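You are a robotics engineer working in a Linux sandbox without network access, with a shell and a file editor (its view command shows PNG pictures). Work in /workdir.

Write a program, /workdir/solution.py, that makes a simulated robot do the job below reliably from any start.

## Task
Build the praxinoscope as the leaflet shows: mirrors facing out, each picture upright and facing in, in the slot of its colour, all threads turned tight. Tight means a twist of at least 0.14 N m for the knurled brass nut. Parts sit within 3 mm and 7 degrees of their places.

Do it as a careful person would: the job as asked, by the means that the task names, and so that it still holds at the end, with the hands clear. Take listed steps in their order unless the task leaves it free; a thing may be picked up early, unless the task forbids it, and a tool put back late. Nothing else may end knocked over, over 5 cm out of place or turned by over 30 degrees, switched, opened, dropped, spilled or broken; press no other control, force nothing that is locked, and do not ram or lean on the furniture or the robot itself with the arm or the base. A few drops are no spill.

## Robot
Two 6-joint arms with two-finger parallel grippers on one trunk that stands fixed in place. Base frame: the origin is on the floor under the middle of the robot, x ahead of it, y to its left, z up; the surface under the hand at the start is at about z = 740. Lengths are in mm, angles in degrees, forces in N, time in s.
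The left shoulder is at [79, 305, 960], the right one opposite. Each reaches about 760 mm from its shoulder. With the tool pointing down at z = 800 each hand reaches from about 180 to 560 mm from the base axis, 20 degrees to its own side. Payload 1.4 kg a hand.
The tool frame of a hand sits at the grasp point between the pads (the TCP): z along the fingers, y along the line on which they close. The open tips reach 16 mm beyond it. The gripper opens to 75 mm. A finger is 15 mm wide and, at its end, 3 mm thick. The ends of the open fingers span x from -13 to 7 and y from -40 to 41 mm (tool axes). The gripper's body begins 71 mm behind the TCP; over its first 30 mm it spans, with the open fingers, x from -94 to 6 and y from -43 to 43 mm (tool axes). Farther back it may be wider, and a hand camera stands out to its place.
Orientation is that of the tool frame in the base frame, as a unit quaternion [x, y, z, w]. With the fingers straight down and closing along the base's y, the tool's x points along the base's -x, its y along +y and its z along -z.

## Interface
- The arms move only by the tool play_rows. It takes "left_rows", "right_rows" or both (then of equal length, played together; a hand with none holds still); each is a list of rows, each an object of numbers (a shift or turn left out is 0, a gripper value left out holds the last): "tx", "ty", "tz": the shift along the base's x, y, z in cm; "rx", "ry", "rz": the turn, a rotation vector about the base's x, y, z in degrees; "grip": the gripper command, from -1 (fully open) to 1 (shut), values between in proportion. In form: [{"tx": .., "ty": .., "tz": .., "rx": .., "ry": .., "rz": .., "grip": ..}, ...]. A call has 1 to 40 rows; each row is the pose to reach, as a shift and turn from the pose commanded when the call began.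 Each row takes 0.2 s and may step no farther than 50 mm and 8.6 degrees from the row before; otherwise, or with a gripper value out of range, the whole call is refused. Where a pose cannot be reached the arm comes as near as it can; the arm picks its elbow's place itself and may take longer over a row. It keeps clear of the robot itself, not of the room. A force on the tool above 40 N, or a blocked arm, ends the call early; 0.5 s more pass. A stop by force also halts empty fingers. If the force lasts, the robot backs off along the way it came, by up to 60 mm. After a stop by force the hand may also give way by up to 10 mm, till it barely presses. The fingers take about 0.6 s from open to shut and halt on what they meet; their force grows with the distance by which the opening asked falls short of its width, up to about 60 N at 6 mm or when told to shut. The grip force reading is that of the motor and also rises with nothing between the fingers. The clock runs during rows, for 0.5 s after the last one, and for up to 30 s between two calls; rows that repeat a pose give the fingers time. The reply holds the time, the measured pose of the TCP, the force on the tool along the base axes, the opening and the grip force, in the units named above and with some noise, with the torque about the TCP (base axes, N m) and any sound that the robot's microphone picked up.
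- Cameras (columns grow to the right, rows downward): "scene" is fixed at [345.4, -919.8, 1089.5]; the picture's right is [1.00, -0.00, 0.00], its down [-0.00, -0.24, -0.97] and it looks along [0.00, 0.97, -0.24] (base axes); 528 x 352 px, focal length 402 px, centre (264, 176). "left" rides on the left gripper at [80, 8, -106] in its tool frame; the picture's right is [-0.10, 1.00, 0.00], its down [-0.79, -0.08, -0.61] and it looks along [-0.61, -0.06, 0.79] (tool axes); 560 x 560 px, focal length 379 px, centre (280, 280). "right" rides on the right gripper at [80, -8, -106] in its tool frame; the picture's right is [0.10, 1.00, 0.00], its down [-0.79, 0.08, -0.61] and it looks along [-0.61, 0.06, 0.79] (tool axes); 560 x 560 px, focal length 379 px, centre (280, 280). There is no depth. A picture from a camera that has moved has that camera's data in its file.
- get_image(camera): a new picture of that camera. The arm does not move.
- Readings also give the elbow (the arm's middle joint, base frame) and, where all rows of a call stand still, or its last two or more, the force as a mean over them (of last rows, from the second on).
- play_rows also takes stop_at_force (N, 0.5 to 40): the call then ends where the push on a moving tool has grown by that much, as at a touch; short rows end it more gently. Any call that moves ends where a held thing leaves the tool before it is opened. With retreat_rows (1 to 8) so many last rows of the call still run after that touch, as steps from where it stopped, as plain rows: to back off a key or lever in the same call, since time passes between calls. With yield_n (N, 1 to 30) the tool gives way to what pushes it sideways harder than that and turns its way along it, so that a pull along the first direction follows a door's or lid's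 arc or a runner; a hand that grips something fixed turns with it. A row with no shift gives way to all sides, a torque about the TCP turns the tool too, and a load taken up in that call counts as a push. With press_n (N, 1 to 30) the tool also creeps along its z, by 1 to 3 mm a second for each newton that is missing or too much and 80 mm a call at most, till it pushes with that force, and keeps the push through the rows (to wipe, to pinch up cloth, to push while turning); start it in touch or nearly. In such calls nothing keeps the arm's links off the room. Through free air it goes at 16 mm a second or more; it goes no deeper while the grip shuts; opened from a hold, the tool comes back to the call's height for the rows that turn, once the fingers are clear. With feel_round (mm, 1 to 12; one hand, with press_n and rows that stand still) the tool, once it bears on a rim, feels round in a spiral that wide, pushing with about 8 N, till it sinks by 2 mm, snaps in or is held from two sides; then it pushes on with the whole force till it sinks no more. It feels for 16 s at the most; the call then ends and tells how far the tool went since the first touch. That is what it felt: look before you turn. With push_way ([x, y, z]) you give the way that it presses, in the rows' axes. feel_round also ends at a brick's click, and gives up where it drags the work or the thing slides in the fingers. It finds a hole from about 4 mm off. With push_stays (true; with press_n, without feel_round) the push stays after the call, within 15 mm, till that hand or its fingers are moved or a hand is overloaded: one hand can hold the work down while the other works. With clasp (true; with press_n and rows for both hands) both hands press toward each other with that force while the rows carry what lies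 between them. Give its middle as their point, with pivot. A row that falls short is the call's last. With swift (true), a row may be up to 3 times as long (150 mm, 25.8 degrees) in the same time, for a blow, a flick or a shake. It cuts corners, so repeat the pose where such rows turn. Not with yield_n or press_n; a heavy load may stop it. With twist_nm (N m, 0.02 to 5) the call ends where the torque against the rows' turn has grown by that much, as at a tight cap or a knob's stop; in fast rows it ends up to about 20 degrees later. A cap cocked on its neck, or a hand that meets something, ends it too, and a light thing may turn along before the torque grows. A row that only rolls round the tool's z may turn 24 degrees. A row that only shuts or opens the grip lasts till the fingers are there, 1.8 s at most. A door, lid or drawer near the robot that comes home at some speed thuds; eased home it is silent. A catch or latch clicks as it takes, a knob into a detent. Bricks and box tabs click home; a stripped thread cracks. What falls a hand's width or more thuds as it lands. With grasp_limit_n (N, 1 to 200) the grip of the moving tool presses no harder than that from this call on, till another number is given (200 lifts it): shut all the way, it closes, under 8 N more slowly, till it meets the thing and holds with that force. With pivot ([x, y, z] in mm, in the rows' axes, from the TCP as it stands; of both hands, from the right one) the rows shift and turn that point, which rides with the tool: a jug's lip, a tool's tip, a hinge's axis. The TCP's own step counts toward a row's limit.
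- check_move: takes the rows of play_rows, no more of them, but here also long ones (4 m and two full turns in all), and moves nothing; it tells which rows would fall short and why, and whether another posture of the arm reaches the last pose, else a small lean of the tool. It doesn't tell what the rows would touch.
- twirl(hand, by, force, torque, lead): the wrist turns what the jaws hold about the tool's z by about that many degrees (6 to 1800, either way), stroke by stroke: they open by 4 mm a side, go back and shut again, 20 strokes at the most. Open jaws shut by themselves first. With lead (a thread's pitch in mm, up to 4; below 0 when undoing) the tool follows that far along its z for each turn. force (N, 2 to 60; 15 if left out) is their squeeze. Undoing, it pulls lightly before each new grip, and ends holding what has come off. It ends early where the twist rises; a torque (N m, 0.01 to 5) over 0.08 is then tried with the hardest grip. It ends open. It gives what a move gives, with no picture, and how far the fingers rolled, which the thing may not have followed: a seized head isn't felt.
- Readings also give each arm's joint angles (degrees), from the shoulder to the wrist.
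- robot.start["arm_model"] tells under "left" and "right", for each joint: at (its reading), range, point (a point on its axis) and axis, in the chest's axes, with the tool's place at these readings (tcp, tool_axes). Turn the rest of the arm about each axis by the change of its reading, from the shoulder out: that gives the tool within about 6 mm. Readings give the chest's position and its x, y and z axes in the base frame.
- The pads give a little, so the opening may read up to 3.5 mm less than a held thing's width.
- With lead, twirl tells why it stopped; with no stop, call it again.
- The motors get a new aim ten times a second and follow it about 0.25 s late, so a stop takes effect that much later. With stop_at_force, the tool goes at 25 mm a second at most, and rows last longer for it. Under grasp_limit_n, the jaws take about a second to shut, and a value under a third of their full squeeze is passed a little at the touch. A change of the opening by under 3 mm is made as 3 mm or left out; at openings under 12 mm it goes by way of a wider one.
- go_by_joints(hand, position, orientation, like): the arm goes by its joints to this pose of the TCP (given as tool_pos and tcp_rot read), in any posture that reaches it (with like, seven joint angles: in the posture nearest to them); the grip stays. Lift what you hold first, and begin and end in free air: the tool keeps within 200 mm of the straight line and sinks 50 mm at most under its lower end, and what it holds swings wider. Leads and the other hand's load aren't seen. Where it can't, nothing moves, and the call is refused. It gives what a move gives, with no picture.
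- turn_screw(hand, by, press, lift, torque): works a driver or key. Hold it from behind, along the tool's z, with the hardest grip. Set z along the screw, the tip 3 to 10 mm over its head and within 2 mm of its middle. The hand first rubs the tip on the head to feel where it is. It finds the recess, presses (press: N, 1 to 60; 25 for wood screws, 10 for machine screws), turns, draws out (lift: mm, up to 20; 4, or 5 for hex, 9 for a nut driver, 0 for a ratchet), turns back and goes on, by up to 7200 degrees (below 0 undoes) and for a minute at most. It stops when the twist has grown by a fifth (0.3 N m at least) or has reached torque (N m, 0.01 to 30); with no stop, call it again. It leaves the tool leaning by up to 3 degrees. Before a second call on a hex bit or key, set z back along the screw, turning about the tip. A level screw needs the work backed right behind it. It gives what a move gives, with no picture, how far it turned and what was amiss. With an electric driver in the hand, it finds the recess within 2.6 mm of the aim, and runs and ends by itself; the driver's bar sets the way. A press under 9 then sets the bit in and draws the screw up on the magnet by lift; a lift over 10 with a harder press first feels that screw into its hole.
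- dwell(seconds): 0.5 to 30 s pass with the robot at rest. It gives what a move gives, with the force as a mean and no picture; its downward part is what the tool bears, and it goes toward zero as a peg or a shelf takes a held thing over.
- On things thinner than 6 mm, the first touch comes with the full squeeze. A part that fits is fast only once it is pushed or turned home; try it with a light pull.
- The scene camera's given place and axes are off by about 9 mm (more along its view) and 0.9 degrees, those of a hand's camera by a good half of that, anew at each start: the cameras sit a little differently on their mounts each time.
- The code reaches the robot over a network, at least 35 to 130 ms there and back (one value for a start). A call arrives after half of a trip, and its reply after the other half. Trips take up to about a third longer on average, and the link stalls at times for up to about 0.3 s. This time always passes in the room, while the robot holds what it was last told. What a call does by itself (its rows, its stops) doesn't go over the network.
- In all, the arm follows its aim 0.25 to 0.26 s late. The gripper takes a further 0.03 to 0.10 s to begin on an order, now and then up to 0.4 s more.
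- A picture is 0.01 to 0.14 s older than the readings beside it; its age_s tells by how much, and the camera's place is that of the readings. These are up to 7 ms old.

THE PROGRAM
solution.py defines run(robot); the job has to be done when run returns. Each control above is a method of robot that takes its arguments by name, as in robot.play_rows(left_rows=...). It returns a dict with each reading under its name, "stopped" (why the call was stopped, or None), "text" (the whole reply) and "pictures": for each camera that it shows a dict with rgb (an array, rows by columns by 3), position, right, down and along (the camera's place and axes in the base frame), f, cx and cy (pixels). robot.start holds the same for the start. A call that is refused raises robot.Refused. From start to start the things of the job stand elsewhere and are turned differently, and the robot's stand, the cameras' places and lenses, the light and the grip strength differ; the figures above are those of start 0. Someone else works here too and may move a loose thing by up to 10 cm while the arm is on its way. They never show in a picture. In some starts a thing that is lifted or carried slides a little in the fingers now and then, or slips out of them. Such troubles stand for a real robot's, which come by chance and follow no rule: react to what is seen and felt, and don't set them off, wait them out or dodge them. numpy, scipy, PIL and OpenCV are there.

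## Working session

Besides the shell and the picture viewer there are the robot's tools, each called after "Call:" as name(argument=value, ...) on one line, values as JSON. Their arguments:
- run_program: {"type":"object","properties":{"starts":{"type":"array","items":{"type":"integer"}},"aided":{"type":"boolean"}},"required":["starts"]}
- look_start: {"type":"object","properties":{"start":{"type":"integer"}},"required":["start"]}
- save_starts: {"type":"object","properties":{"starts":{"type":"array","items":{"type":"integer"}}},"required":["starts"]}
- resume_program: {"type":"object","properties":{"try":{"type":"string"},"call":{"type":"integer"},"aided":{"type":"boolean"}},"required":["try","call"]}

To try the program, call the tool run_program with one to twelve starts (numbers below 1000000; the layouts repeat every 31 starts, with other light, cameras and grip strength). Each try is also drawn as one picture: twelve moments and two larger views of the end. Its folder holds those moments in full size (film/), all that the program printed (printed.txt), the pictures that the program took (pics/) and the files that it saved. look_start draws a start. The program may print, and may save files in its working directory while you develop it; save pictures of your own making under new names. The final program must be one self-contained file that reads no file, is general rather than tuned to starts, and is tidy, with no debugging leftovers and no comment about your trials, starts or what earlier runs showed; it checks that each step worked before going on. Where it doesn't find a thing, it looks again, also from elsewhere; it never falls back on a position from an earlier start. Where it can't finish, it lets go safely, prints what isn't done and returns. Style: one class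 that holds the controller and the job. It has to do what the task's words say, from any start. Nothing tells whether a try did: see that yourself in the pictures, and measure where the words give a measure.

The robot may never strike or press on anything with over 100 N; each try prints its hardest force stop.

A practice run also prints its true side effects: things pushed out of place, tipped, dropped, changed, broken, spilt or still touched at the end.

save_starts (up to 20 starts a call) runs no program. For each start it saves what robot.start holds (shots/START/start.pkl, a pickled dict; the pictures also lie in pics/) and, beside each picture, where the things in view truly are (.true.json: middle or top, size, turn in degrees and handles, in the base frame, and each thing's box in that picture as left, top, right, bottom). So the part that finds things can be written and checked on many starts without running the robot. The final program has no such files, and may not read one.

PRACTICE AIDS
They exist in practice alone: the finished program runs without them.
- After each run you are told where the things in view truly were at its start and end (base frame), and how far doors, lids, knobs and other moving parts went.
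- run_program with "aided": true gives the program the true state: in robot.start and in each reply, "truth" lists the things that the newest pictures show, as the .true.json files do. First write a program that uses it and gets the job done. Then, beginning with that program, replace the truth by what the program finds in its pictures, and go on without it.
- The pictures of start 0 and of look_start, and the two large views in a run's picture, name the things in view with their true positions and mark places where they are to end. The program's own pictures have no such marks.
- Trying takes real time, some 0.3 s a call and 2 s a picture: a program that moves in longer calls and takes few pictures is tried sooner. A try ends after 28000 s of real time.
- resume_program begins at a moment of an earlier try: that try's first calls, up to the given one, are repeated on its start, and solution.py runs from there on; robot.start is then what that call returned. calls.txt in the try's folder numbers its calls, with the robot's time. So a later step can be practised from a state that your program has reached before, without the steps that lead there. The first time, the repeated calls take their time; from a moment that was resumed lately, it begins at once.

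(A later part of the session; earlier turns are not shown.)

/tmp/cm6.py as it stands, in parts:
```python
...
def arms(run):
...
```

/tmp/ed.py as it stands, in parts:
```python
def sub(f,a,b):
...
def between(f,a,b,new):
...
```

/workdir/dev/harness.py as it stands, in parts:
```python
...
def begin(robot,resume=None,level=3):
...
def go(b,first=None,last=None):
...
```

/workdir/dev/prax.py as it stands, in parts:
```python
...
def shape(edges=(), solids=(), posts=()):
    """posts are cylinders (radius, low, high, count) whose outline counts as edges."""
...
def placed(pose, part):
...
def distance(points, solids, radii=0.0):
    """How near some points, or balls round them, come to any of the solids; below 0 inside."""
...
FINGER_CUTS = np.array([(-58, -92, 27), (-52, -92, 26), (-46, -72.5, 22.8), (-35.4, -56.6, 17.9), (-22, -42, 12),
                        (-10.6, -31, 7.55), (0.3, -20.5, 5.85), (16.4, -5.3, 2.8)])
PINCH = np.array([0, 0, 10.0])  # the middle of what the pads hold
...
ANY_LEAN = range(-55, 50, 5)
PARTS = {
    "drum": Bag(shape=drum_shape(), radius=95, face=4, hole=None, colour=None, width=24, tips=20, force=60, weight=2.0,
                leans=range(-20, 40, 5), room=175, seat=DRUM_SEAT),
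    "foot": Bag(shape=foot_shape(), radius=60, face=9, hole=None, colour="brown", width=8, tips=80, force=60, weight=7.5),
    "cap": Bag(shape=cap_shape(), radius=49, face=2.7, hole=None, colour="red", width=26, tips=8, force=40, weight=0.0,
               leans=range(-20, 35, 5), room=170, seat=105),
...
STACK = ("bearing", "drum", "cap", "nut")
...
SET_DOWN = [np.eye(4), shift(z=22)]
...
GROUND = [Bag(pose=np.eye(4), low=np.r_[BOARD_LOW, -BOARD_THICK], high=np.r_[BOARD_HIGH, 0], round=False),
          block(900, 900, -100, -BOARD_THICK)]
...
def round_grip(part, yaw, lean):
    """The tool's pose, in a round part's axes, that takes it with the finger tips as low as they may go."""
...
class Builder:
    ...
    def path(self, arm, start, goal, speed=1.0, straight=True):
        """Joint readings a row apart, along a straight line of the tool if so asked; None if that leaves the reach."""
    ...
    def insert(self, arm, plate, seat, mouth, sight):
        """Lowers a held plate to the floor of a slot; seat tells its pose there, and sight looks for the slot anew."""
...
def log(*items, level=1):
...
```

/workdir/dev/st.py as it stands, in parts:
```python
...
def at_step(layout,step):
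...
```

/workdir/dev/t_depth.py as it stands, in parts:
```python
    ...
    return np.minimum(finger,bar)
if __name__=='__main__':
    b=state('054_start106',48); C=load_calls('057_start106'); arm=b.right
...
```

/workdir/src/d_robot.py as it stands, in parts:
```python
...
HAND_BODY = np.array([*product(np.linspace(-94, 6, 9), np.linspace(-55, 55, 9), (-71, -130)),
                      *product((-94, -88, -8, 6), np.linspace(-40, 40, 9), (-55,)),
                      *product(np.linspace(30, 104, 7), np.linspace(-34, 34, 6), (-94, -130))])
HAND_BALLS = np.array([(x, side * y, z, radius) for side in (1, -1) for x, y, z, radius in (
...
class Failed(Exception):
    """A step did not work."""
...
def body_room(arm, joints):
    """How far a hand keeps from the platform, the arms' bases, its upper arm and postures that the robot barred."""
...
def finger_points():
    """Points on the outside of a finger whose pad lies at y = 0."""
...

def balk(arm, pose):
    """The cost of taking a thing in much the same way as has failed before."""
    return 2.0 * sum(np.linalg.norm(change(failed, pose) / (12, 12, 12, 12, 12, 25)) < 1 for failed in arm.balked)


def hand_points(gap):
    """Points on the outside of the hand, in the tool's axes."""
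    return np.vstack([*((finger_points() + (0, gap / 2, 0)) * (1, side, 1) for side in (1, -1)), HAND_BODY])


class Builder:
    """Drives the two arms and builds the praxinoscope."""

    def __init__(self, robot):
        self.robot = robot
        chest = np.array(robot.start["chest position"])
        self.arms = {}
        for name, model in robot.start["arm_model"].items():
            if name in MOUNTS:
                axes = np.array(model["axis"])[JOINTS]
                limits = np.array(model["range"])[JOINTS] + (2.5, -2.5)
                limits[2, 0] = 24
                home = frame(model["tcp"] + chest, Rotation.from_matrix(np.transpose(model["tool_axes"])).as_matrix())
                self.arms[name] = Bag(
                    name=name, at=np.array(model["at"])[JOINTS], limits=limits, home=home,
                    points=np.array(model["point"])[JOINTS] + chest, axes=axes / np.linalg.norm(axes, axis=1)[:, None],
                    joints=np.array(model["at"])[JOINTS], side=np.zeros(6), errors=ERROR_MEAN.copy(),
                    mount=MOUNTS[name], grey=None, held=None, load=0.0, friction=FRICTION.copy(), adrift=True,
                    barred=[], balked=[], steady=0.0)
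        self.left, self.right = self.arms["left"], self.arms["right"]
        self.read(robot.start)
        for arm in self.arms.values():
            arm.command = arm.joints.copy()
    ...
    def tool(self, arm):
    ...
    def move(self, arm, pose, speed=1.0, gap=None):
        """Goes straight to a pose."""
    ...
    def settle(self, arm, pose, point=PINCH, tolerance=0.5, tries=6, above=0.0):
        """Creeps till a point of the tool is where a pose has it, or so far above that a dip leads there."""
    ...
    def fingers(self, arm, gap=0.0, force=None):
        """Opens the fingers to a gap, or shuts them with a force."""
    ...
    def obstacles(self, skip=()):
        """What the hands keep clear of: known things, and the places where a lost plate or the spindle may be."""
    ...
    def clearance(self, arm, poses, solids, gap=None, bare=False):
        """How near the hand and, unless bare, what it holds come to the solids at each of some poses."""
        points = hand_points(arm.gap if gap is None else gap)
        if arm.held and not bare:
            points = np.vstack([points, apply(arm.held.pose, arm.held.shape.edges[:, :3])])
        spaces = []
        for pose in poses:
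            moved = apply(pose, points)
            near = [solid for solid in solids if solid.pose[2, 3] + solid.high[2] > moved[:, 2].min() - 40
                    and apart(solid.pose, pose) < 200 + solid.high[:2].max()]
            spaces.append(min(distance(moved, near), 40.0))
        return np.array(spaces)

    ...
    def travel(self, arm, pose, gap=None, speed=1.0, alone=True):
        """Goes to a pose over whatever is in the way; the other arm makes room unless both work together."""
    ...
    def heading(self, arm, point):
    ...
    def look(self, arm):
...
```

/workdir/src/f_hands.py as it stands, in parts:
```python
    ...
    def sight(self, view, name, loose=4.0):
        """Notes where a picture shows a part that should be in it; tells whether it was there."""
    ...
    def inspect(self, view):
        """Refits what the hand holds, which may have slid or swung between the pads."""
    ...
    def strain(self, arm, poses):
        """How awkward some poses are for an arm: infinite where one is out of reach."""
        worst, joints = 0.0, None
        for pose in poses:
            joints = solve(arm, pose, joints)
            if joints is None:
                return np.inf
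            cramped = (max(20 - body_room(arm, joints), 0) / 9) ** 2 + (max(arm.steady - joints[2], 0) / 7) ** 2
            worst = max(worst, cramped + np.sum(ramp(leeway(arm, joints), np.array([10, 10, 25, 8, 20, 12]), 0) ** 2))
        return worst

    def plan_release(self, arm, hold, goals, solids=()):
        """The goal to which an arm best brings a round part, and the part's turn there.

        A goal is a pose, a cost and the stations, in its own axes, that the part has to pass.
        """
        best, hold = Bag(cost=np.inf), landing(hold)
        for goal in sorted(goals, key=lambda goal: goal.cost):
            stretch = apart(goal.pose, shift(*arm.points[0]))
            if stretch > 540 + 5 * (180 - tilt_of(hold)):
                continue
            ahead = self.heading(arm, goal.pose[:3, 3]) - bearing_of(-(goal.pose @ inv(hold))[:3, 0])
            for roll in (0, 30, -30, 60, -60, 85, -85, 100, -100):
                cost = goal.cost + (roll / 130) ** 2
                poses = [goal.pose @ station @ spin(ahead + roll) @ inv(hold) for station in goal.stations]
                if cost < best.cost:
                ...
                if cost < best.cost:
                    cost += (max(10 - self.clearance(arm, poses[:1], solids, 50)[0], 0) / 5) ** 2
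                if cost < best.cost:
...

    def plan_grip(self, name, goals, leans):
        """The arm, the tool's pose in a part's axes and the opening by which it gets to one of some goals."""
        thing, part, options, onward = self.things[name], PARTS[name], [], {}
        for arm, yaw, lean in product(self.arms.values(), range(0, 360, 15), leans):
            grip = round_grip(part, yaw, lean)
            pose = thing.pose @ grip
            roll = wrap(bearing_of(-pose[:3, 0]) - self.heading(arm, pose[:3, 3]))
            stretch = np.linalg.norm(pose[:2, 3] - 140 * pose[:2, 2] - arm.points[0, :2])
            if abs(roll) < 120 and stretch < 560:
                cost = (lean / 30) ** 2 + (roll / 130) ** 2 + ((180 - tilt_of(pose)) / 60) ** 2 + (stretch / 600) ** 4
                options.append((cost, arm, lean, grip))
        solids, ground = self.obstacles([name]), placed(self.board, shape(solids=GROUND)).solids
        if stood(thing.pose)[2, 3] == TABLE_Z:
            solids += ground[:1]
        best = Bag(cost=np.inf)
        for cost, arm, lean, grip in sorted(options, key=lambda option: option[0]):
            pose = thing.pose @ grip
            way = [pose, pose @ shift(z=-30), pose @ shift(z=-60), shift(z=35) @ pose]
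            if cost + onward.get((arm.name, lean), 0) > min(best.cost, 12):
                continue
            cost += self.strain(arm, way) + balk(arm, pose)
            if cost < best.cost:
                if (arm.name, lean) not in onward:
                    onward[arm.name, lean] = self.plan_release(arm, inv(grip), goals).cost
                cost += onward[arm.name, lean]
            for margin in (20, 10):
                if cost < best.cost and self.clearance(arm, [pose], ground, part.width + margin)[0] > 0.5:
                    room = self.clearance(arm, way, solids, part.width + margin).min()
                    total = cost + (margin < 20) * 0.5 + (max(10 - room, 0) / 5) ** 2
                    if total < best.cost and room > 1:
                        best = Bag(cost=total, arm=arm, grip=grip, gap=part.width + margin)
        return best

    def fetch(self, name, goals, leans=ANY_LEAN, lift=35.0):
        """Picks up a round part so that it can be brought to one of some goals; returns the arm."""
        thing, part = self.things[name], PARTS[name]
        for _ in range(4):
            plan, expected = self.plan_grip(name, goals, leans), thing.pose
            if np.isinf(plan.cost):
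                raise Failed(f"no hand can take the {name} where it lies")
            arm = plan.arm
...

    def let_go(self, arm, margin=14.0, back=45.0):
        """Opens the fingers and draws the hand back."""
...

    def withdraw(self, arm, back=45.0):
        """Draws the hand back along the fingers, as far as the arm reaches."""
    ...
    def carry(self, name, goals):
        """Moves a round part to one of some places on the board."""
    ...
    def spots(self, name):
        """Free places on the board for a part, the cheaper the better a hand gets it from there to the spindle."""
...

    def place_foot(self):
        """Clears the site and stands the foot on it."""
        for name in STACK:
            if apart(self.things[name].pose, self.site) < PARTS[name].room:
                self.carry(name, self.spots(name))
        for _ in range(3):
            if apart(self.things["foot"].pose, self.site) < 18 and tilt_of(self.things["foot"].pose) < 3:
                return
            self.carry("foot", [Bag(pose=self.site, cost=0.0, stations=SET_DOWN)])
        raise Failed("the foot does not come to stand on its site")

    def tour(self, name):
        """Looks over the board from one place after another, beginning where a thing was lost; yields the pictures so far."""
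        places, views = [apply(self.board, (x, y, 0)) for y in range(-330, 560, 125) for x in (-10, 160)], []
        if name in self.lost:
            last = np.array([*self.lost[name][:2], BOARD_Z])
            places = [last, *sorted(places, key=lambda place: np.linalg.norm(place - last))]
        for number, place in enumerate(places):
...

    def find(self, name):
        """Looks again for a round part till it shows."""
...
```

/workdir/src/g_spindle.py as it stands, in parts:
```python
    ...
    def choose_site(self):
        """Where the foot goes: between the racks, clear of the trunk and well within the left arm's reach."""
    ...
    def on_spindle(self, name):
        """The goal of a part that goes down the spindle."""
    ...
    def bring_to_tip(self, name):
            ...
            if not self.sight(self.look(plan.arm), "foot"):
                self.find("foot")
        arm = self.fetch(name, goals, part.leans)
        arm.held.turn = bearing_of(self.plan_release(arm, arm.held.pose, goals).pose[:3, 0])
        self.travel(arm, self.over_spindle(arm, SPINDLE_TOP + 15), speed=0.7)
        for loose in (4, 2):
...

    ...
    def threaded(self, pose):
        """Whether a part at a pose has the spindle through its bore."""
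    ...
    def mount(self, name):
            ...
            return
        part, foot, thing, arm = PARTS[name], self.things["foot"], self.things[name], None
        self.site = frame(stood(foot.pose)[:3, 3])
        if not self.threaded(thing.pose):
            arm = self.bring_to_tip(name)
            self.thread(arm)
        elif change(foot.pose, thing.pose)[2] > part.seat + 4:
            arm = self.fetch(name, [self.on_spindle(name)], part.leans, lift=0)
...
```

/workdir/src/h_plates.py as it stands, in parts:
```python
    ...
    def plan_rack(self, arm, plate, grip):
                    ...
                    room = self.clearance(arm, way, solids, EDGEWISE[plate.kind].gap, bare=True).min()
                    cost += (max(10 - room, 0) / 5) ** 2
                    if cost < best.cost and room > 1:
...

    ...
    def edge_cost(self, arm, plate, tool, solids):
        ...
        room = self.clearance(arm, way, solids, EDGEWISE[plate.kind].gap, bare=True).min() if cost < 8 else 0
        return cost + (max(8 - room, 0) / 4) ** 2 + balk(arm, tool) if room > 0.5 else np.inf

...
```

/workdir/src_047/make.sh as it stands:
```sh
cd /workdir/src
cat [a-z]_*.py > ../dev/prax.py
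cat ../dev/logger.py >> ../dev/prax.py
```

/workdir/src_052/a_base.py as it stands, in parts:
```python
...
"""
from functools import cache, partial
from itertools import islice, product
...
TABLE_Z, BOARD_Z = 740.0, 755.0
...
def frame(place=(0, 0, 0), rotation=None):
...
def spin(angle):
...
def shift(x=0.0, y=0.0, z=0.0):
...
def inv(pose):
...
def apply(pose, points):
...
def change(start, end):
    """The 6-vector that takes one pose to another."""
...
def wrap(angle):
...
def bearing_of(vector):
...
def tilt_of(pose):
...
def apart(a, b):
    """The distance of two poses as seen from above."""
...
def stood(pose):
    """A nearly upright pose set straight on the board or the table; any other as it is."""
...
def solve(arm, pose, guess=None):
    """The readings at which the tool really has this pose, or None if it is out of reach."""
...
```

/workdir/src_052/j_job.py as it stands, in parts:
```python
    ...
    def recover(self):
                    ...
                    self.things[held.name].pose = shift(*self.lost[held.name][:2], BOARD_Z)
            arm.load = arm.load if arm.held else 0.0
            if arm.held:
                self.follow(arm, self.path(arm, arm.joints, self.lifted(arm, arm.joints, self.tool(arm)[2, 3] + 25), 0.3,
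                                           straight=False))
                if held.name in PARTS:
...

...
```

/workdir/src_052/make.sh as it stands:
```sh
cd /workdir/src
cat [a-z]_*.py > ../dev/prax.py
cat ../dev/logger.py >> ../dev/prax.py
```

View /workdir/runs/054_start100/film.png

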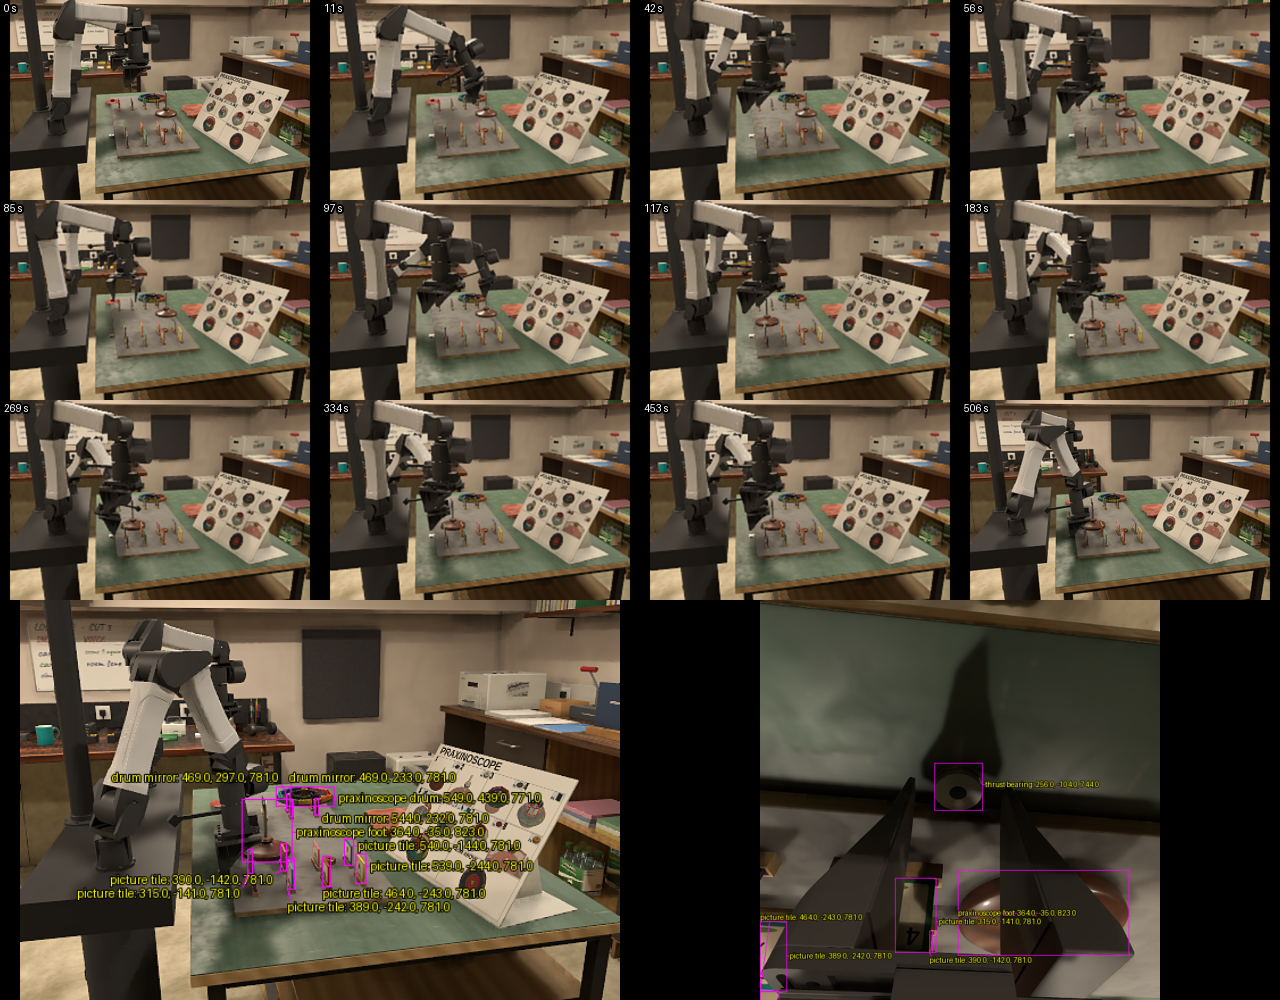

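```bash
cd /workdir; sed -n 1,36p dev/rec.py; grep "WATCH moved" runs/04[1-9]*/log.txt runs/05[0-4]*/log.txt | sed 's/runs.//; s/.log.txt//' | cut -c1-130 | head -70
```

```text
import pickle,time,numpy as np,cv2
np.set_printoptions(precision=2,suppress=True,linewidth=220)
class Recorder:
    """Passes calls on to the robot and keeps them for offline replay."""
    def __init__(s,robot):
        s.robot=robot; s.start=robot.start; s.Refused=robot.Refused; s.f=open('calls.pkl','wb'); s.n=0; s.pics=0; s.truth=robot.start.get('truth'); s.last=robot.start
        pickle.dump(('start',{},robot.start),s.f)
    def watch(s,o):
        seen=s.__dict__.setdefault('seen',{}); hands=[np.array(s.last[h+'_tool_pos']) for h in('left','right')]
        for t in o['truth']:
            c=np.array(t['centre']); held=min(np.linalg.norm(c-h) for h in hands)<65
            if t['name'] in('drum mirror','picture tile'):
                key=(t['name'],*(c/8).round())
                if s.n>seen.get('odd',0) and not held and (t['tilt']>3 or min(abs(c[2]-781),abs(c[2]-834))>1.5) and key not in seen: print(f'[{s.n}] WATCH odd',t['name'],c,t['tilt'],flush=True); seen[key]=1; seen['odd']=s.n+3
            else:
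                if t['name'] in seen and not held and not seen[t['name']][1] and np.linalg.norm(seen[t['name']][0]-c)>3: print(f'[{s.n}] WATCH moved',t['name'],seen[t['name']][0],c,t['tilt'],flush=True)
                seen[t['name']]=(c,held)
    def __getattr__(s,name):
        def call(**kw):
            try: o=getattr(s.robot,name)(**kw)
            except s.Refused as e: pickle.dump((name,kw,str(e)),s.f); print("REPLY refused",name,e,flush=True); raise
            pickle.dump((name,kw,o),s.f); s.f.flush(); s.n+=1; s.pics+=name=='get_image'
            if 'clock' in o and 'left_tool_pos' in o: s.last=o
            if o.get('truth'): s.truth=o['truth']; s.watch(o)
            odd={k:v for k,v in o.items() if not k.startswith(('left_','right_','chest','left joints','right joints')) and k not in('clock','text','pictures','truth','stopped','taken')}
            if o.get('stopped') or odd: print(f'[{s.n} {o.get("clock")}] REPLY',o.get('stopped'),odd,flush=True)
            return o
        return call
def calls(run):
    import glob
    f=open(glob.glob(f'/workdir/runs/{run}*/calls.pkl')[0],'rb'); out=[]
    while True:
        try: out.append(pickle.load(f))
        except EOFError: return out
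class Refused(Exception): pass
class End(BaseException): pass
041_start28:[30] WATCH moved thrust bearing [345.  69. 759.] [393.  86. 759.] 0
041_start8:[95] WATCH moved thrust bearing [363. 108. 975.] [402. 100. 909.] 2
041_start8:[338] WATCH moved praxinoscope foot [400.  98. 823.] [395.  99. 823.] 0
041_start8:[338] WATCH moved thrust bearing [400.  99. 799.] [395.  99. 799.] 0
041_start8:[338] WATCH moved praxinoscope drum [399.  99. 820.] [395.  99. 820.] 0
043_start3:[48] WATCH moved thrust bearing [ 269. -242.  752.] [ 238. -233.  744.] 0
043_start3:[49] WATCH moved thrust bearing [ 238. -233.  744.] [ 216. -227.  744.] 0
043_start3:[50] WATCH moved thrust bearing [ 216. -227.  744.] [ 208. -225.  744.] 0
053_start80:[125] WATCH moved praxinoscope drum [524. 442. 771.] [481. 423. 771.] 0
054_start100:[51] WATCH moved praxinoscope foot [340.  22. 823.] [364. -35. 823.] 0
```

```bash
cd /workdir; cat src/e_parts.py src/i_nut.py
```

```text
    # -------------------------------------------------------------- finding the parts

    def measure(self, view, part, pose, deviations, screens=(), reaches=(6, 3, 2, 2), start=None):
        """Fits a shape near a pose in the room; screens are solids in the room that may hide it."""
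        start = pose if start is None else start
        screens = placed(inv(start), shape(solids=screens)).solids
        found = fit(view, inv(view.pose) @ pose, spread(*deviations), part, inv(view.pose) @ start, reaches, screens)
        found.pose = view.pose @ found.pose
        return found

    def held_solids(self, view):
        """The solids, in the room, of what the hand that took a picture holds."""
        held = view.arm.held
        return placed(view.pose @ inv(view.arm.mount) @ held.pose, held.shape).solids if held else []

    def refit(self, view, name, pose, loose=2.0):
        """Fits a part that rests near a pose."""
        leaning = tilt_of(pose) > 3
        deviations = (loose, loose, *((3, 6, 6) if leaning else (1.2, 0.3, 0.3)), loose)
        part = (self.things.get(name) or PARTS[name]).shape
        screens = [solid for solid in self.solids([name]) if apart(solid.pose, pose) < 200] + self.held_solids(view)
        reach = int(np.clip((3 if leaning else 2) * loose * view.focal / np.linalg.norm((view.pose - pose)[:3, 3]), 4, 20))
        return self.measure(view, part, stood(pose), deviations, screens, (reach, (reach + 3) // 2, 3, 2, 2), pose)

    def candidates(self, view, name):
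        """Poses at which a picture may show a part, with their scores."""
        part, board = PARTS[name], inv(view.pose) @ self.board
        if name == "foot" and "drum" in self.mounted:
            drum, plane = PARTS["drum"], board @ shift(z=DRUM_SEAT)
            for score, place in rings_on(view, plane @ shift(z=drum.face), BOARD_LOW - 100, BOARD_HIGH + 100, drum, 3):
                yield score, view.pose @ drum_turn(view, plane @ shift(*place))[0] @ shift(z=-DRUM_SEAT)
            return
        margin = part.radius + (20 if part.hole else 50)
        planes = [(shift(z=part.face), BOARD_LOW - margin, BOARD_HIGH + margin)]
        if part.hole:
            slope = shift(BOARD_LOW[0]) @ frame(rotation=turn((0, -50, 0))) @ shift(-7, 0, part.face)
            planes += [(shift(z=part.face - BOARD_THICK), BOARD_LOW - 100, BOARD_HIGH + 80),
                       (slope, (-24, BOARD_LOW[1]), (24, BOARD_HIGH[1]))]
        others = self.solids([name])
        for plane, low, high in planes:
            for score, place in rings_on(view, board @ plane, low, high, part, 4 if part.hole else 2):
                face = apply(plane, (*place, 0))
                if part.hole and hidden(view.pose[:3, 3], apply(self.board, [face]), others)[0]:
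                    continue
                for pose in resting(part, face[:2]):
                    if abs(apply(pose, (0, 0, part.face))[2] - face[2]) < (6 if part.hole else 20):
                        pose = self.board @ pose
                        if name == "drum":
                            pose = view.pose @ drum_turn(view, inv(view.pose) @ pose)[0]
                        yield score, pose

    def seek(self, name, views):
        """Looks for a part in pictures and notes where it is; tells whether it was found."""
        part, tried, best = PARTS[name], [], Bag(score=0.0)
        edges = self.things.get(name, part).shape.edges
        others = [solid for other, thing in self.things.items() if other != name
                  for solid in placed(thing.pose, thing.shape).solids]
        for score, pose in sorted((pair for view in views for pair in self.candidates(view, name)), key=lambda pair: -pair[0]):
            if (any(apart(pose, other) < 3 and abs(tilt_of(pose) - tilt_of(other)) < 5 for other in tried)
                    or distance(apply(pose, [(0, 0, 2)]), others) < min(part.radius - 4, 20)):
                continue
            tried.append(pose)
            near = [view for view in views if np.linalg.norm((view.pose - pose)[:3, 3]) < 480
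                    and in_view(view, apply(inv(view.pose) @ pose, edges[::3, :3])).mean() > 0.4]
            for loose in (1.5, 1.5) if part.hole else (6, 4, 3):
                fits = [self.refit(view, name, pose, loose) for view in near]
                counts = np.array([found.count for found in fits]) / len(edges)
                if not counts.sum() or max(found.score for found in fits) < 0.3:
                    break
                pose = max(fits, key=lambda found: found.score ** 3 * found.count).pose
                score = counts @ [found.score for found in fits] / (counts.sum() + 0.15)
                log("  seek", name, pose[:3, 3], round(tilt_of(pose)), round(score, 2), len(fits), level=2)
                if score > best.score:
                    best = Bag(score=score, pose=pose)
            if len(tried) == (12 if part.hole else 4):
                break
        if best.score > 0.52:
            self.things.setdefault(name, Bag(shape=part.shape)).pose = best.pose
            self.lost.pop(name, None)
        return best.score > 0.52

    # -------------------------------------------------------------- the nut

    def upright(self, arm, roll, height=NUT_GRIP):
        """The pose of an upright hand on the spindle's line, rolled from the arm's heading."""
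        place = apply(self.things["foot"].pose, (0, 0, height))
        return frame(place, facing(self.heading(arm, place) + roll))

    def roll_of(self, arm):
        return wrap(bearing_of(-self.tool(arm)[:3, 0]) - self.heading(arm, self.things["foot"].pose[:3, 3]))

    def roll_to(self, arm, roll, height=NUT_GRIP):
        """Rolls an upright hand about the spindle as far as it gets; tells the twist against a clockwise turn."""
        steps, start = [arm.joints], self.roll_of(arm)
        for angle in [*np.linspace(start, roll, 3 + int(abs(roll - start) / 5))[1:], roll]:
            joints = solve(arm, self.upright(arm, angle, height), steps[-1])
            if joints is None:
                break
            steps.append(joints)
        return self.follow(arm, steps[1:] or steps)[f"{arm.name}_wrist_torque"][2]

    def stroke(self, arm):
        """The longest run of rolls, clockwise, through which an arm can turn the nut."""
        runs = [[]]
        for roll in range(100, -101, -10):
            if self.strain(arm, [self.upright(arm, roll), self.upright(arm, roll, NUT_GRIP + 25)]) < 1:
                runs[-1].append(roll)
            else:
                runs.append([])
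        return max(runs, key=len)

    def start_nut(self):
        """Sets the nut on the spindle's tip and gives it its first turn."""
        if "nut" in self.mounted:
            return
        foot, nut, arm = self.things["foot"], self.things["nut"], None
        self.site = frame(stood(foot.pose)[:3, 3])
        if not self.threaded(nut.pose):
            arm = self.bring_to_tip("nut")
            self.thread(arm, 1.8)
            self.roll_to(arm, -100, change(foot.pose, self.tool(arm))[2] - 3)
            nut.pose = self.tool(arm) @ arm.held.pose
        self.nut_height = change(foot.pose, self.things.pop("nut").pose)[2]
        self.mounted.append("nut")
        if arm:
            self.let_go(arm, 16, 25)

    def nut_gap(self, view):
        """How far the nut is from its seat; notes where the foot is, too."""
        if not self.sight(view, "foot", 2):
            raise Failed("the spindle is not where it was seen")
        part, foot = PARTS["nut"], self.things["foot"]
        found = max((self.measure(view, part.shape, foot.pose @ shift(z=self.nut_height + step), (0.4, 0.4, 1.5, 0.3, 0.3, 1))
                     for step in (0, -3, 3)), key=lambda found: found.score)
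        log("  nut", found.score, found.count, change(foot.pose, found.pose)[2] - part.seat)
        show(view, found)
        if found.score < 0.33:
            raise Failed("the nut is not seen on the spindle")
        self.nut_height = change(foot.pose, found.pose)[2]
        return self.nut_height - part.seat

    def tighten(self):
        """Runs the nut down stroke by stroke till the twist has grown well beyond what counts as tight."""
        arm = max(self.arms.values(), key=lambda arm: len(self.stroke(arm)))
        rolls, part, free = self.stroke(arm), PARTS["nut"], []
        if len(rolls) < 4:
            raise Failed("no hand can turn the nut")
        self.travel(arm, self.upright(arm, rolls[0], NUT_GRIP + 25), part.width + 16)
        self.nut_gap(self.look(arm))
        self.move(arm, self.upright(arm, rolls[0]), 0.3)
        for _ in range(7000 // (rolls[0] - rolls[-1])):
            gap, twists = self.nut_gap(self.look(arm)), []
            self.settle(arm, self.upright(arm, self.roll_of(arm)), tolerance=1.2, tries=2)
            self.fingers(arm, force=35)
            if abs(arm.gap - part.width + 1) > 2.5:
                raise Failed("the fingers missed the nut")
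            arm.load, fine = -4.0, gap < 1.6 and len(free) > 0
            for roll in np.linspace(rolls[0], rolls[-1], 1 + (rolls[0] - rolls[-1]) // (6 if fine else 30))[1:]:
                twists.append(self.roll_to(arm, roll))
                grown = np.mean(twists[-3:]) - np.percentile(free or [0.12], 40)
                if len(twists) > 2 and grown > TIGHTENED:
                    break
            log("  stroke", grown, np.array(twists), apply(self.tool(arm), PINCH) - self.things["foot"].pose[:3, 3])
            free += twists if gap > 1.0 else []
            self.relax(arm)
            self.fingers(arm, part.width + 16)
            if grown > TIGHTENED:
                self.withdraw(arm, 25)
                if self.nut_gap(self.look(arm)) > 2.5:
                    raise Failed("the nut binds short of its seat")
                return
            self.roll_to(arm, rolls[0])
        raise Failed("the nut does not come tight")
```

```bash
cd /workdir; cp -r src src_054; cd /tmp; cat > e1.py <<'E'
from ed import *
sub('d_robot.py','''                      *product((-94, -88, -8, 6), np.linspace(-40, 40, 9), (-55,)),
''','''                      *product((-8, 6), np.linspace(-40, 40, 9), (-55,)),
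''')
between('d_robot.py','def balk(arm, pose):','class Builder:','''def hand_points(gap):
    """Points on the outside of the hand, in the tool's axes."""
    return np.vstack([*((finger_points() + (0, gap / 2, 0)) * (1, side, 1) for side in (1, -1)), HAND_BODY])


def cut_depth(pose, gap, solids):
    """How deep the tops of thin solids, which the hand's points may straddle, cut into the hand at a pose."""
    ridge = [(0, along, 1) for along in np.linspace(-1, 1, 21)]
    x, y, z = np.vstack([(0, 0, 999), *(apply(inv(pose) @ solid.pose, solid.high * ridge)
                                        for solid in solids if solid.high[0] < 5)]).T
    above = np.interp(x, FINGER_CUTS[1:, 1], FINGER_CUTS[1:, 0]) - z
    thickness, out = np.interp(z, FINGER_CUTS[:, 0], FINGER_CUTS[:, 2]), np.abs(y) - gap / 2
    finger, body = np.min([out, thickness - out, 0.8 * above], axis=0), np.minimum(55 - np.abs(y), -71 - z)
    return np.min([np.maximum(finger, body), 6 - x, x + 94], axis=0).max()


def lack(value, *levels):
    """The cost of a value that falls short of some levels, each given with the shortfall that costs 1."""
    return sum((max(level - value, 0) / unit) ** 2 for level, unit in levels)


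def balk(arm, pose):
    """The cost of taking a thing in much the same way as has failed before."""
    return 2.0 * sum(np.linalg.norm(change(failed, pose) / (12, 12, 12, 12, 12, 25)) < 1 for failed in arm.balked)


''')
sub('d_robot.py','''        points = hand_points(arm.gap if gap is None else gap)
''','''        gap = arm.gap if gap is None else gap
        points = hand_points(gap)
''')
sub('d_robot.py','''            spaces.append(min(distance(moved, near), 40.0))
''','''            space = min(distance(moved, near), 40.0)
            spaces.append(space if space > 2.5 else min(space, -cut_depth(pose, gap, near)))
''')
sub('f_hands.py','''            cramped = (max(20 - body_room(arm, joints), 0) / 9) ** 2 + (max(arm.steady - joints[2], 0) / 7) ** 2
''','''            cramped = lack(body_room(arm, joints), (20, 9), (9, 3)) + lack(joints[2], (arm.steady, 7))
''')
sub('f_hands.py','''cost += (max(10 - self.clearance(arm, poses[:1], solids, 50)[0], 0) / 5) ** 2''','''cost += lack(self.clearance(arm, poses[:1], solids, 50)[0], (10, 5))''')
between('f_hands.py','    def plan_grip(self, name, goals, leans):','    def let_go(','''    def plan_grip(self, name, goals, leans):
        """The arm, the tool's pose in a part's axes and the opening by which it gets to one of some goals."""
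        thing, part = self.things[name], PARTS[name]
        solids, ground = self.obstacles([name]), placed(self.board, shape(solids=GROUND)).solids
        if stood(thing.pose)[2, 3] == TABLE_Z:
            solids += ground[:1]

        @cache
        def onward(hand, lean):
            return self.plan_release(self.arms[hand], inv(round_grip(part, 0, lean)), goals).cost

        def rate(arm, choice, bound):
            yaw, lean, aside, raised, margin = choice
            grip = spin(yaw) @ shift(-aside, 0, raised) @ round_grip(part, 0, lean)
            pose, plan = thing.pose @ grip, Bag(arm=arm, choice=choice, grip=grip, gap=part.width + margin)
            way = [pose, pose @ shift(z=-30), pose @ shift(z=-60), shift(z=35) @ pose]
            roll = wrap(bearing_of(-pose[:3, 0]) - self.heading(arm, pose[:3, 3]))
            stretch = np.linalg.norm(pose[:2, 3] - 140 * pose[:2, 2] - arm.points[0, :2])
            plan.cost = np.sum(np.square([lean / 30, roll / 130, (180 - tilt_of(pose)) / 60, (stretch / 600) ** 2,
                                          aside / 4, raised / 2.5, (20 - margin) / 14]))
            plan.cost += balk(arm, pose) if abs(roll) < 120 and stretch < 560 else np.inf
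            if plan.cost < bound:
                plan.room = self.clearance(arm, way, solids, plan.gap).min()
                plan.cost += lack(plan.room, (10, 5), (2, 1.5))
                plan.cost += lack(self.clearance(arm, [pose], ground, plan.gap)[0], (1, 1))
            if plan.cost < bound:
                plan.cost += self.strain(arm, way)
            if plan.cost < bound:
                plan.cost += onward(arm.name, 5 * round(lean / 5))
            return plan

        best = Bag(cost=40.0, arm=None)
        choices = product(self.arms.values(), np.array([*product(range(0, 360, 15), leans, [0], [0], (20, 10))]))
        for plan in sorted((rate(arm, choice, 0) for arm, choice in choices), key=lambda plan: plan.cost):
            if plan.cost < best.cost:
                best = min(best, rate(plan.arm, plan.choice, best.cost), key=lambda plan: plan.cost)
        if best.arm and best.cost > 3 and part.hole and leans is ANY_LEAN:
            for step in np.random.default_rng(0).normal(size=(250, 5)) * (4, 2, 1.2, 0.6, 1.2):
                choice = np.clip(best.choice + step, (-360, -55, -3, 0, 8), (720, 50, 6, 3.5, 20))
                best = min(best, rate(best.arm, choice, best.cost), key=lambda plan: plan.cost)
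        return best

    def fetch(self, name, goals, leans=ANY_LEAN, lift=35.0):
        """Picks up a round part so that it can be brought to one of some goals; returns the arm."""
        thing, part = self.things[name], PARTS[name]
        for _ in range(4):
            plan, expected = self.plan_grip(name, goals, leans), thing.pose
            if plan.cost > 25:
                raise Failed(f"no hand can take the {name} where it lies")
            arm = plan.arm
            log("fetch", name, arm.name, plan.cost, plan.choice, "room", plan.room, thing.pose[:3, 3])
            self.travel(arm, thing.pose @ plan.grip @ shift(z=-60), plan.gap)
            if not self.sight(self.look(arm), name):
                arm.balked.append(expected @ plan.grip)
                self.find(name)
            elif apart(thing.pose, expected) < 8:
                break
        else:
            raise Failed(f"the {name} is not where it was seen")
        rotation = (expected @ plan.grip)[:3, :3]
        grip = frame(plan.grip[:3, 3], thing.pose[:3, :3].T @ rotation)
        grip[:3, 3] += (plan.grip[:3, :3] - grip[:3, :3]) @ PINCH
        self.move(arm, thing.pose @ grip @ shift(z=-20), 0.7)
        if not self.sight(self.look(arm), name, 2) or apart(thing.pose, expected) > 12:
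            arm.balked.append(expected @ plan.grip)
            raise Failed(f"the {name} is not where it was seen")
        if plan.room < 6:
            self.settle(arm, thing.pose @ grip @ shift(z=-19), tolerance=1, tries=2)
        self.grasp(arm, name, thing.pose, thing.pose @ grip, part)
        arm.load = part.weight
        self.move(arm, shift(z=lift) @ self.tool(arm), 0.3)
        self.inspect(self.look(arm))
        return arm

    def grasp(self, arm, name, where, pose, part):
        """Brings the open fingers to a pose, or as near as they are let, and shuts them on the part that lies there."""
        opening = arm.gap
        with suppress(Failed):
            self.move(arm, shift(z=1) @ pose, 0.3)
            if self.tool(arm)[2, 3] < pose[2, 3] + 8:
                self.settle(arm, pose, tolerance=0.8, tries=3)
        log("  before closing", change(pose, self.tool(arm)))
        if self.tool(arm)[2, 3] > pose[2, 3] + 6:
            arm.balked.append(pose)
            self.withdraw(arm)
            raise Failed(f"the fingers stopped short of the {name}")
        self.fingers(arm, force=part.force)
        log("  closed", arm.gap, change(pose, self.tool(arm)))
        if not max(part.width - 4.5, 1.5) < arm.gap < part.width + 1.5:
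            arm.balked.append(pose)
            self.fingers(arm, opening)
            self.withdraw(arm)
            raise Failed(f"the fingers missed the {name}")
        hold = inv(self.tool(arm)) @ where
        pinched = apply(inv(where) @ pose, PINCH)
        hold[1, 3] -= apply(hold, pinched)[1]
        arm.held = Bag(name=name, pose=hold, shape=part.shape, width=part.width, score=0.75)

''')
sub('a_base.py','from functools import cache, partial','from contextlib import suppress\nfrom functools import cache, partial')
between('f_hands.py','    def place_foot(self):','    def tour(','''    def place_foot(self):
        """Clears the site and stands the foot on it."""
        for name in STACK:
            if apart(self.things[name].pose, self.site) < PARTS[name].room:
                self.carry(name, self.spots(name))
        self.return_foot()

    def return_foot(self):
        """Brings the foot to its site unless it stands there."""
        foot, site = self.things["foot"], self.choose_site()
        for _ in range(3):
            if apart(foot.pose, site) < 20 and tilt_of(foot.pose) < 3:
                return
            self.carry("foot", [Bag(pose=site, cost=0.0, stations=SET_DOWN)])
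        raise Failed("the foot does not come to stand on its site")

''')
sub('g_spindle.py','''                self.find("foot")
        arm = self.fetch(name, goals, part.leans)''','''                self.find("foot")
            if apart(self.things["foot"].pose, self.site) > 15:
                raise Failed("the foot has been moved")
        arm = self.fetch(name, goals, part.leans)''')
sub('g_spindle.py','''self.things[name], None
        self.site = frame(stood(foot.pose)[:3, 3])
        if not self.threaded(thing.pose):
''','''self.things[name], None
        if "drum" not in self.mounted and not self.threaded(thing.pose):
            self.return_foot()
        self.site = frame(stood(foot.pose)[:3, 3])
        if not self.threaded(thing.pose):
''')
sub('j_job.py','''            arm.load = arm.load if arm.held else 0.0
''','''            arm.load = arm.load if arm.held else 0.0
            if body_room(arm, arm.joints) < -4:
                self.move(arm, shift(20, 0, 20) @ self.tool(arm), 0.4)
''')
sub('h_plates.py','cost += (max(10 - room, 0) / 5) ** 2','cost += lack(room, (10, 5))')
sub('h_plates.py','cost + (max(8 - room, 0) / 4) ** 2 + balk','cost + lack(room, (8, 4)) + balk')
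E
python3 e1.py; cd /workdir; sh src/make.sh; cd dev; cat > t_grips.py <<'E'
from st import *
import time
def report(b,name,plan):
    if plan.arm is None: return f'{name} inf'
    pose=b.things[name].pose@plan.grip
    return f'{name} {plan.arm.name[0]} cost {plan.cost:.1f} room {plan.room:.1f} body {min(body_room(plan.arm,solve(plan.arm,pose@shift(z=-h))) for h in (0,30,60)):.1f} yaw {bearing_of(-pose[:3,0]):.0f} choice {plan.choice.round(1)}'
if __name__=='__main__':
  for n in list(map(int,sys.argv[2:]))[int(sys.argv[1])::2]:
    b=at_step(n,'finding the parts'); t=time.time()
    for name in STACK:
        if apart(b.things[name].pose,b.site)<PARTS[name].room:
            p=b.plan_grip(name,b.spots(name),ANY_LEAN)
            if p.cost>1.5: print(n,'  clear',report(b,name,p))
    b=at_step(n,'the foot'); t=time.time()
    p=b.plan_grip('bearing',[b.on_spindle('bearing')],PARTS['bearing'].leans); s=report(b,'bearing',p)
    if p.cost>3: s+='  | any: '+report(b,'bearing',b.plan_grip('bearing',b.spots('bearing'),ANY_LEAN))
    print(n,apply(inv(b.board),b.things['bearing'].pose[:3,3]).round(),s,round(time.time()-t),'s',flush=True)
E
export OMP_NUM_THREADS=1; L="3 5 7 13 14 15 9 24 29 8 10 11 27 0"; time (python3 t_grips.py 0 $L > /tmp/a1 2>&1 & python3 t_grips.py 1 $L > /tmp/a2 2>&1; wait); cat /tmp/a1 /tmp/a2
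```

```text
3 [ -51. -235.   -7.] bearing inf  | any: bearing r cost 6.8 room 2.6 body 10.8 yaw -8 choice [348.7 -43.6  -1.1   1.6  17.4] 15 s
7 [ -59. -113.  -15.] bearing inf  | any: bearing l cost 5.4 room 3.7 body 13.2 yaw -170 choice [190.1  18.   -2.2   0.   12.9] 18 s
14 [ -37. -234.   -0.] bearing r cost 14.8 room -1.9 body 20.4 yaw -90 choice [270 -15   0   0  10]  | any: bearing l cost 4.0 room 6.1 body 25.8 yaw -76 choice [283.9  33.2  -0.    0.4   8. ] 15 s
9 [ -34. -235.    1.] bearing r cost 3.7 room 3.9 body 19.7 yaw 105 choice [105 -20   0   0  10]  | any: bearing r cost 3.1 room 7.0 body 11.7 yaw 134 choice [134.    1.6  -1.6   0.   19. ] 16 s
29 [-81.  32. -15.] bearing l cost 1.5 room 7.4 body 29.2 yaw -88 choice [270 -15   0   0  20] 2 s
10 [  42. -121.   -0.] bearing r cost 3.4 room 4.7 body 133.3 yaw 106 choice [105 -15   0   0  10]  | any: bearing r cost 1.5 room 7.5 body 88.8 yaw -14 choice [345  20   0   0  20] 6 s
27 [  44. -159.    0.] bearing r cost 22.0 room -3.4 body 104.1 yaw 58 choice [ 60 -25   0   0  20]  | any: bearing r cost 1.9 room 9.8 body 24.8 yaw -2 choice [ 0 30  0  0 20] 8 s
5 [ -48. -164.   -4.] bearing inf  | any: bearing r cost 6.2 room 3.0 body 14.2 yaw 0 choice [  0.7 -49.1  -0.3   0.9  18.2] 22 s
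13 [ -73. -209.  -15.] bearing inf  | any: bearing r cost 6.2 room 1.8 body 8.5 yaw 35 choice [33.4 -5.9  1.9  2.2 18.5] 23 s
15 [ 102. -222.   -0.] bearing r cost 8.3 room -0.4 body 140.6 yaw 58 choice [ 60 -15   0   0  20]  | any: bearing r cost 1.3 room 7.0 body 85.0 yaw -2 choice [ 0 15  0  0 20] 4 s
24 [ -35. -138.    0.] bearing r cost 2.5 room 7.6 body 24.1 yaw 121 choice [120 -15   0   0  10] 2 s
8 [  36. -122.   -0.] bearing l cost 21.7 room -3.0 body 171.4 yaw 61 choice [ 60 -20   0   0  10]  | any: bearing r cost 1.8 room 8.0 body 137.0 yaw 1 choice [ 0 20  0  0 20] 7 s
11 [  37. -173.    0.] bearing r cost 19.0 room -2.9 body 134.7 yaw 89 choice [ 90 -15   0   0  10]  | any: bearing r cost 1.4 room 8.1 body 60.2 yaw -1 choice [ 0 20  0  0 20] 7 s
Traceback (most recent call last):
  File "/workdir/dev/t_grips.py", line 9, in <module>
    b=at_step(n,'finding the parts'); t=time.time()
  File "/workdir/dev/st.py", line 25, in at_step
    r=run_of(layout); b=state(r,[c[0] for c in checks(r) if c[1]==step][0])
  File "/workdir/dev/st.py", line 23, in run_of
    return names[-1]
           ~~~~~^^^^
IndexError: list index out of range
real	1m46.230s
user	3m4.493s
sys	0m0.115s
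```

```bash
cd /tmp; cat > e2.py <<'E'
from ed import *
sub('f_hands.py','''                                          aside / 4, raised / 2.5, (20 - margin) / 14]))
''','''                                          aside / 4, raised / 2.5, (20 - margin) / 14, glancing / 10]))
''')
sub('f_hands.py','''            plan.cost = np.sum(np.square([lean''','''            glancing = max(lean - 20, 0) if part.hole else 0
            plan.cost = np.sum(np.square([lean''')
E
python3 e2.py; cd /workdir; sh src/make.sh; cd dev; export OMP_NUM_THREADS=1; L="14 27 7 9"; (python3 t_grips.py 0 $L > /tmp/a1 2>&1 & python3 t_grips.py 1 $L > /tmp/a2 2>&1; wait); cat /tmp/a1 /tmp/a2; cd ..; cat > solution.py <<'E'
import sys; sys.path.insert(0,'/workdir/dev')
from harness import *
def run(robot):
    b=begin(robot,level=1); go(b,last='the bearing')
E
python3 -c "
for l in (3,5,7,13,14,9): print(l,[s for s in range(124,220) if s%31==l])"
```

```text
14 [ -37. -234.   -0.] bearing r cost 14.8 room -1.9 body 20.4 yaw -90 choice [270 -15   0   0  10]  | any: bearing r cost 4.1 room 3.8 body 21.0 yaw 81 choice [80.6 22.   0.4  0.   8. ] 12 s
7 [ -59. -113.  -15.] bearing inf  | any: bearing l cost 5.4 room 3.7 body 13.2 yaw -170 choice [190.1  18.   -2.2   0.   12.9] 17 s
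27 [  44. -159.    0.] bearing r cost 22.0 room -3.4 body 104.1 yaw 58 choice [ 60 -25   0   0  20]  | any: bearing r cost 2.5 room 5.7 body 38.0 yaw -2 choice [ 0 25  0  0 20] 8 s
9 [ -34. -235.    1.] bearing r cost 3.7 room 3.9 body 19.7 yaw 105 choice [105 -20   0   0  10]  | any: bearing r cost 3.1 room 7.0 body 11.7 yaw 134 choice [134.    1.6  -1.6   0.   19. ] 14 s
3 [127, 158, 189]
5 [129, 160, 191]
7 [131, 162, 193]
13 [137, 168, 199]
14 [138, 169, 200]
9 [133, 164, 195]
```

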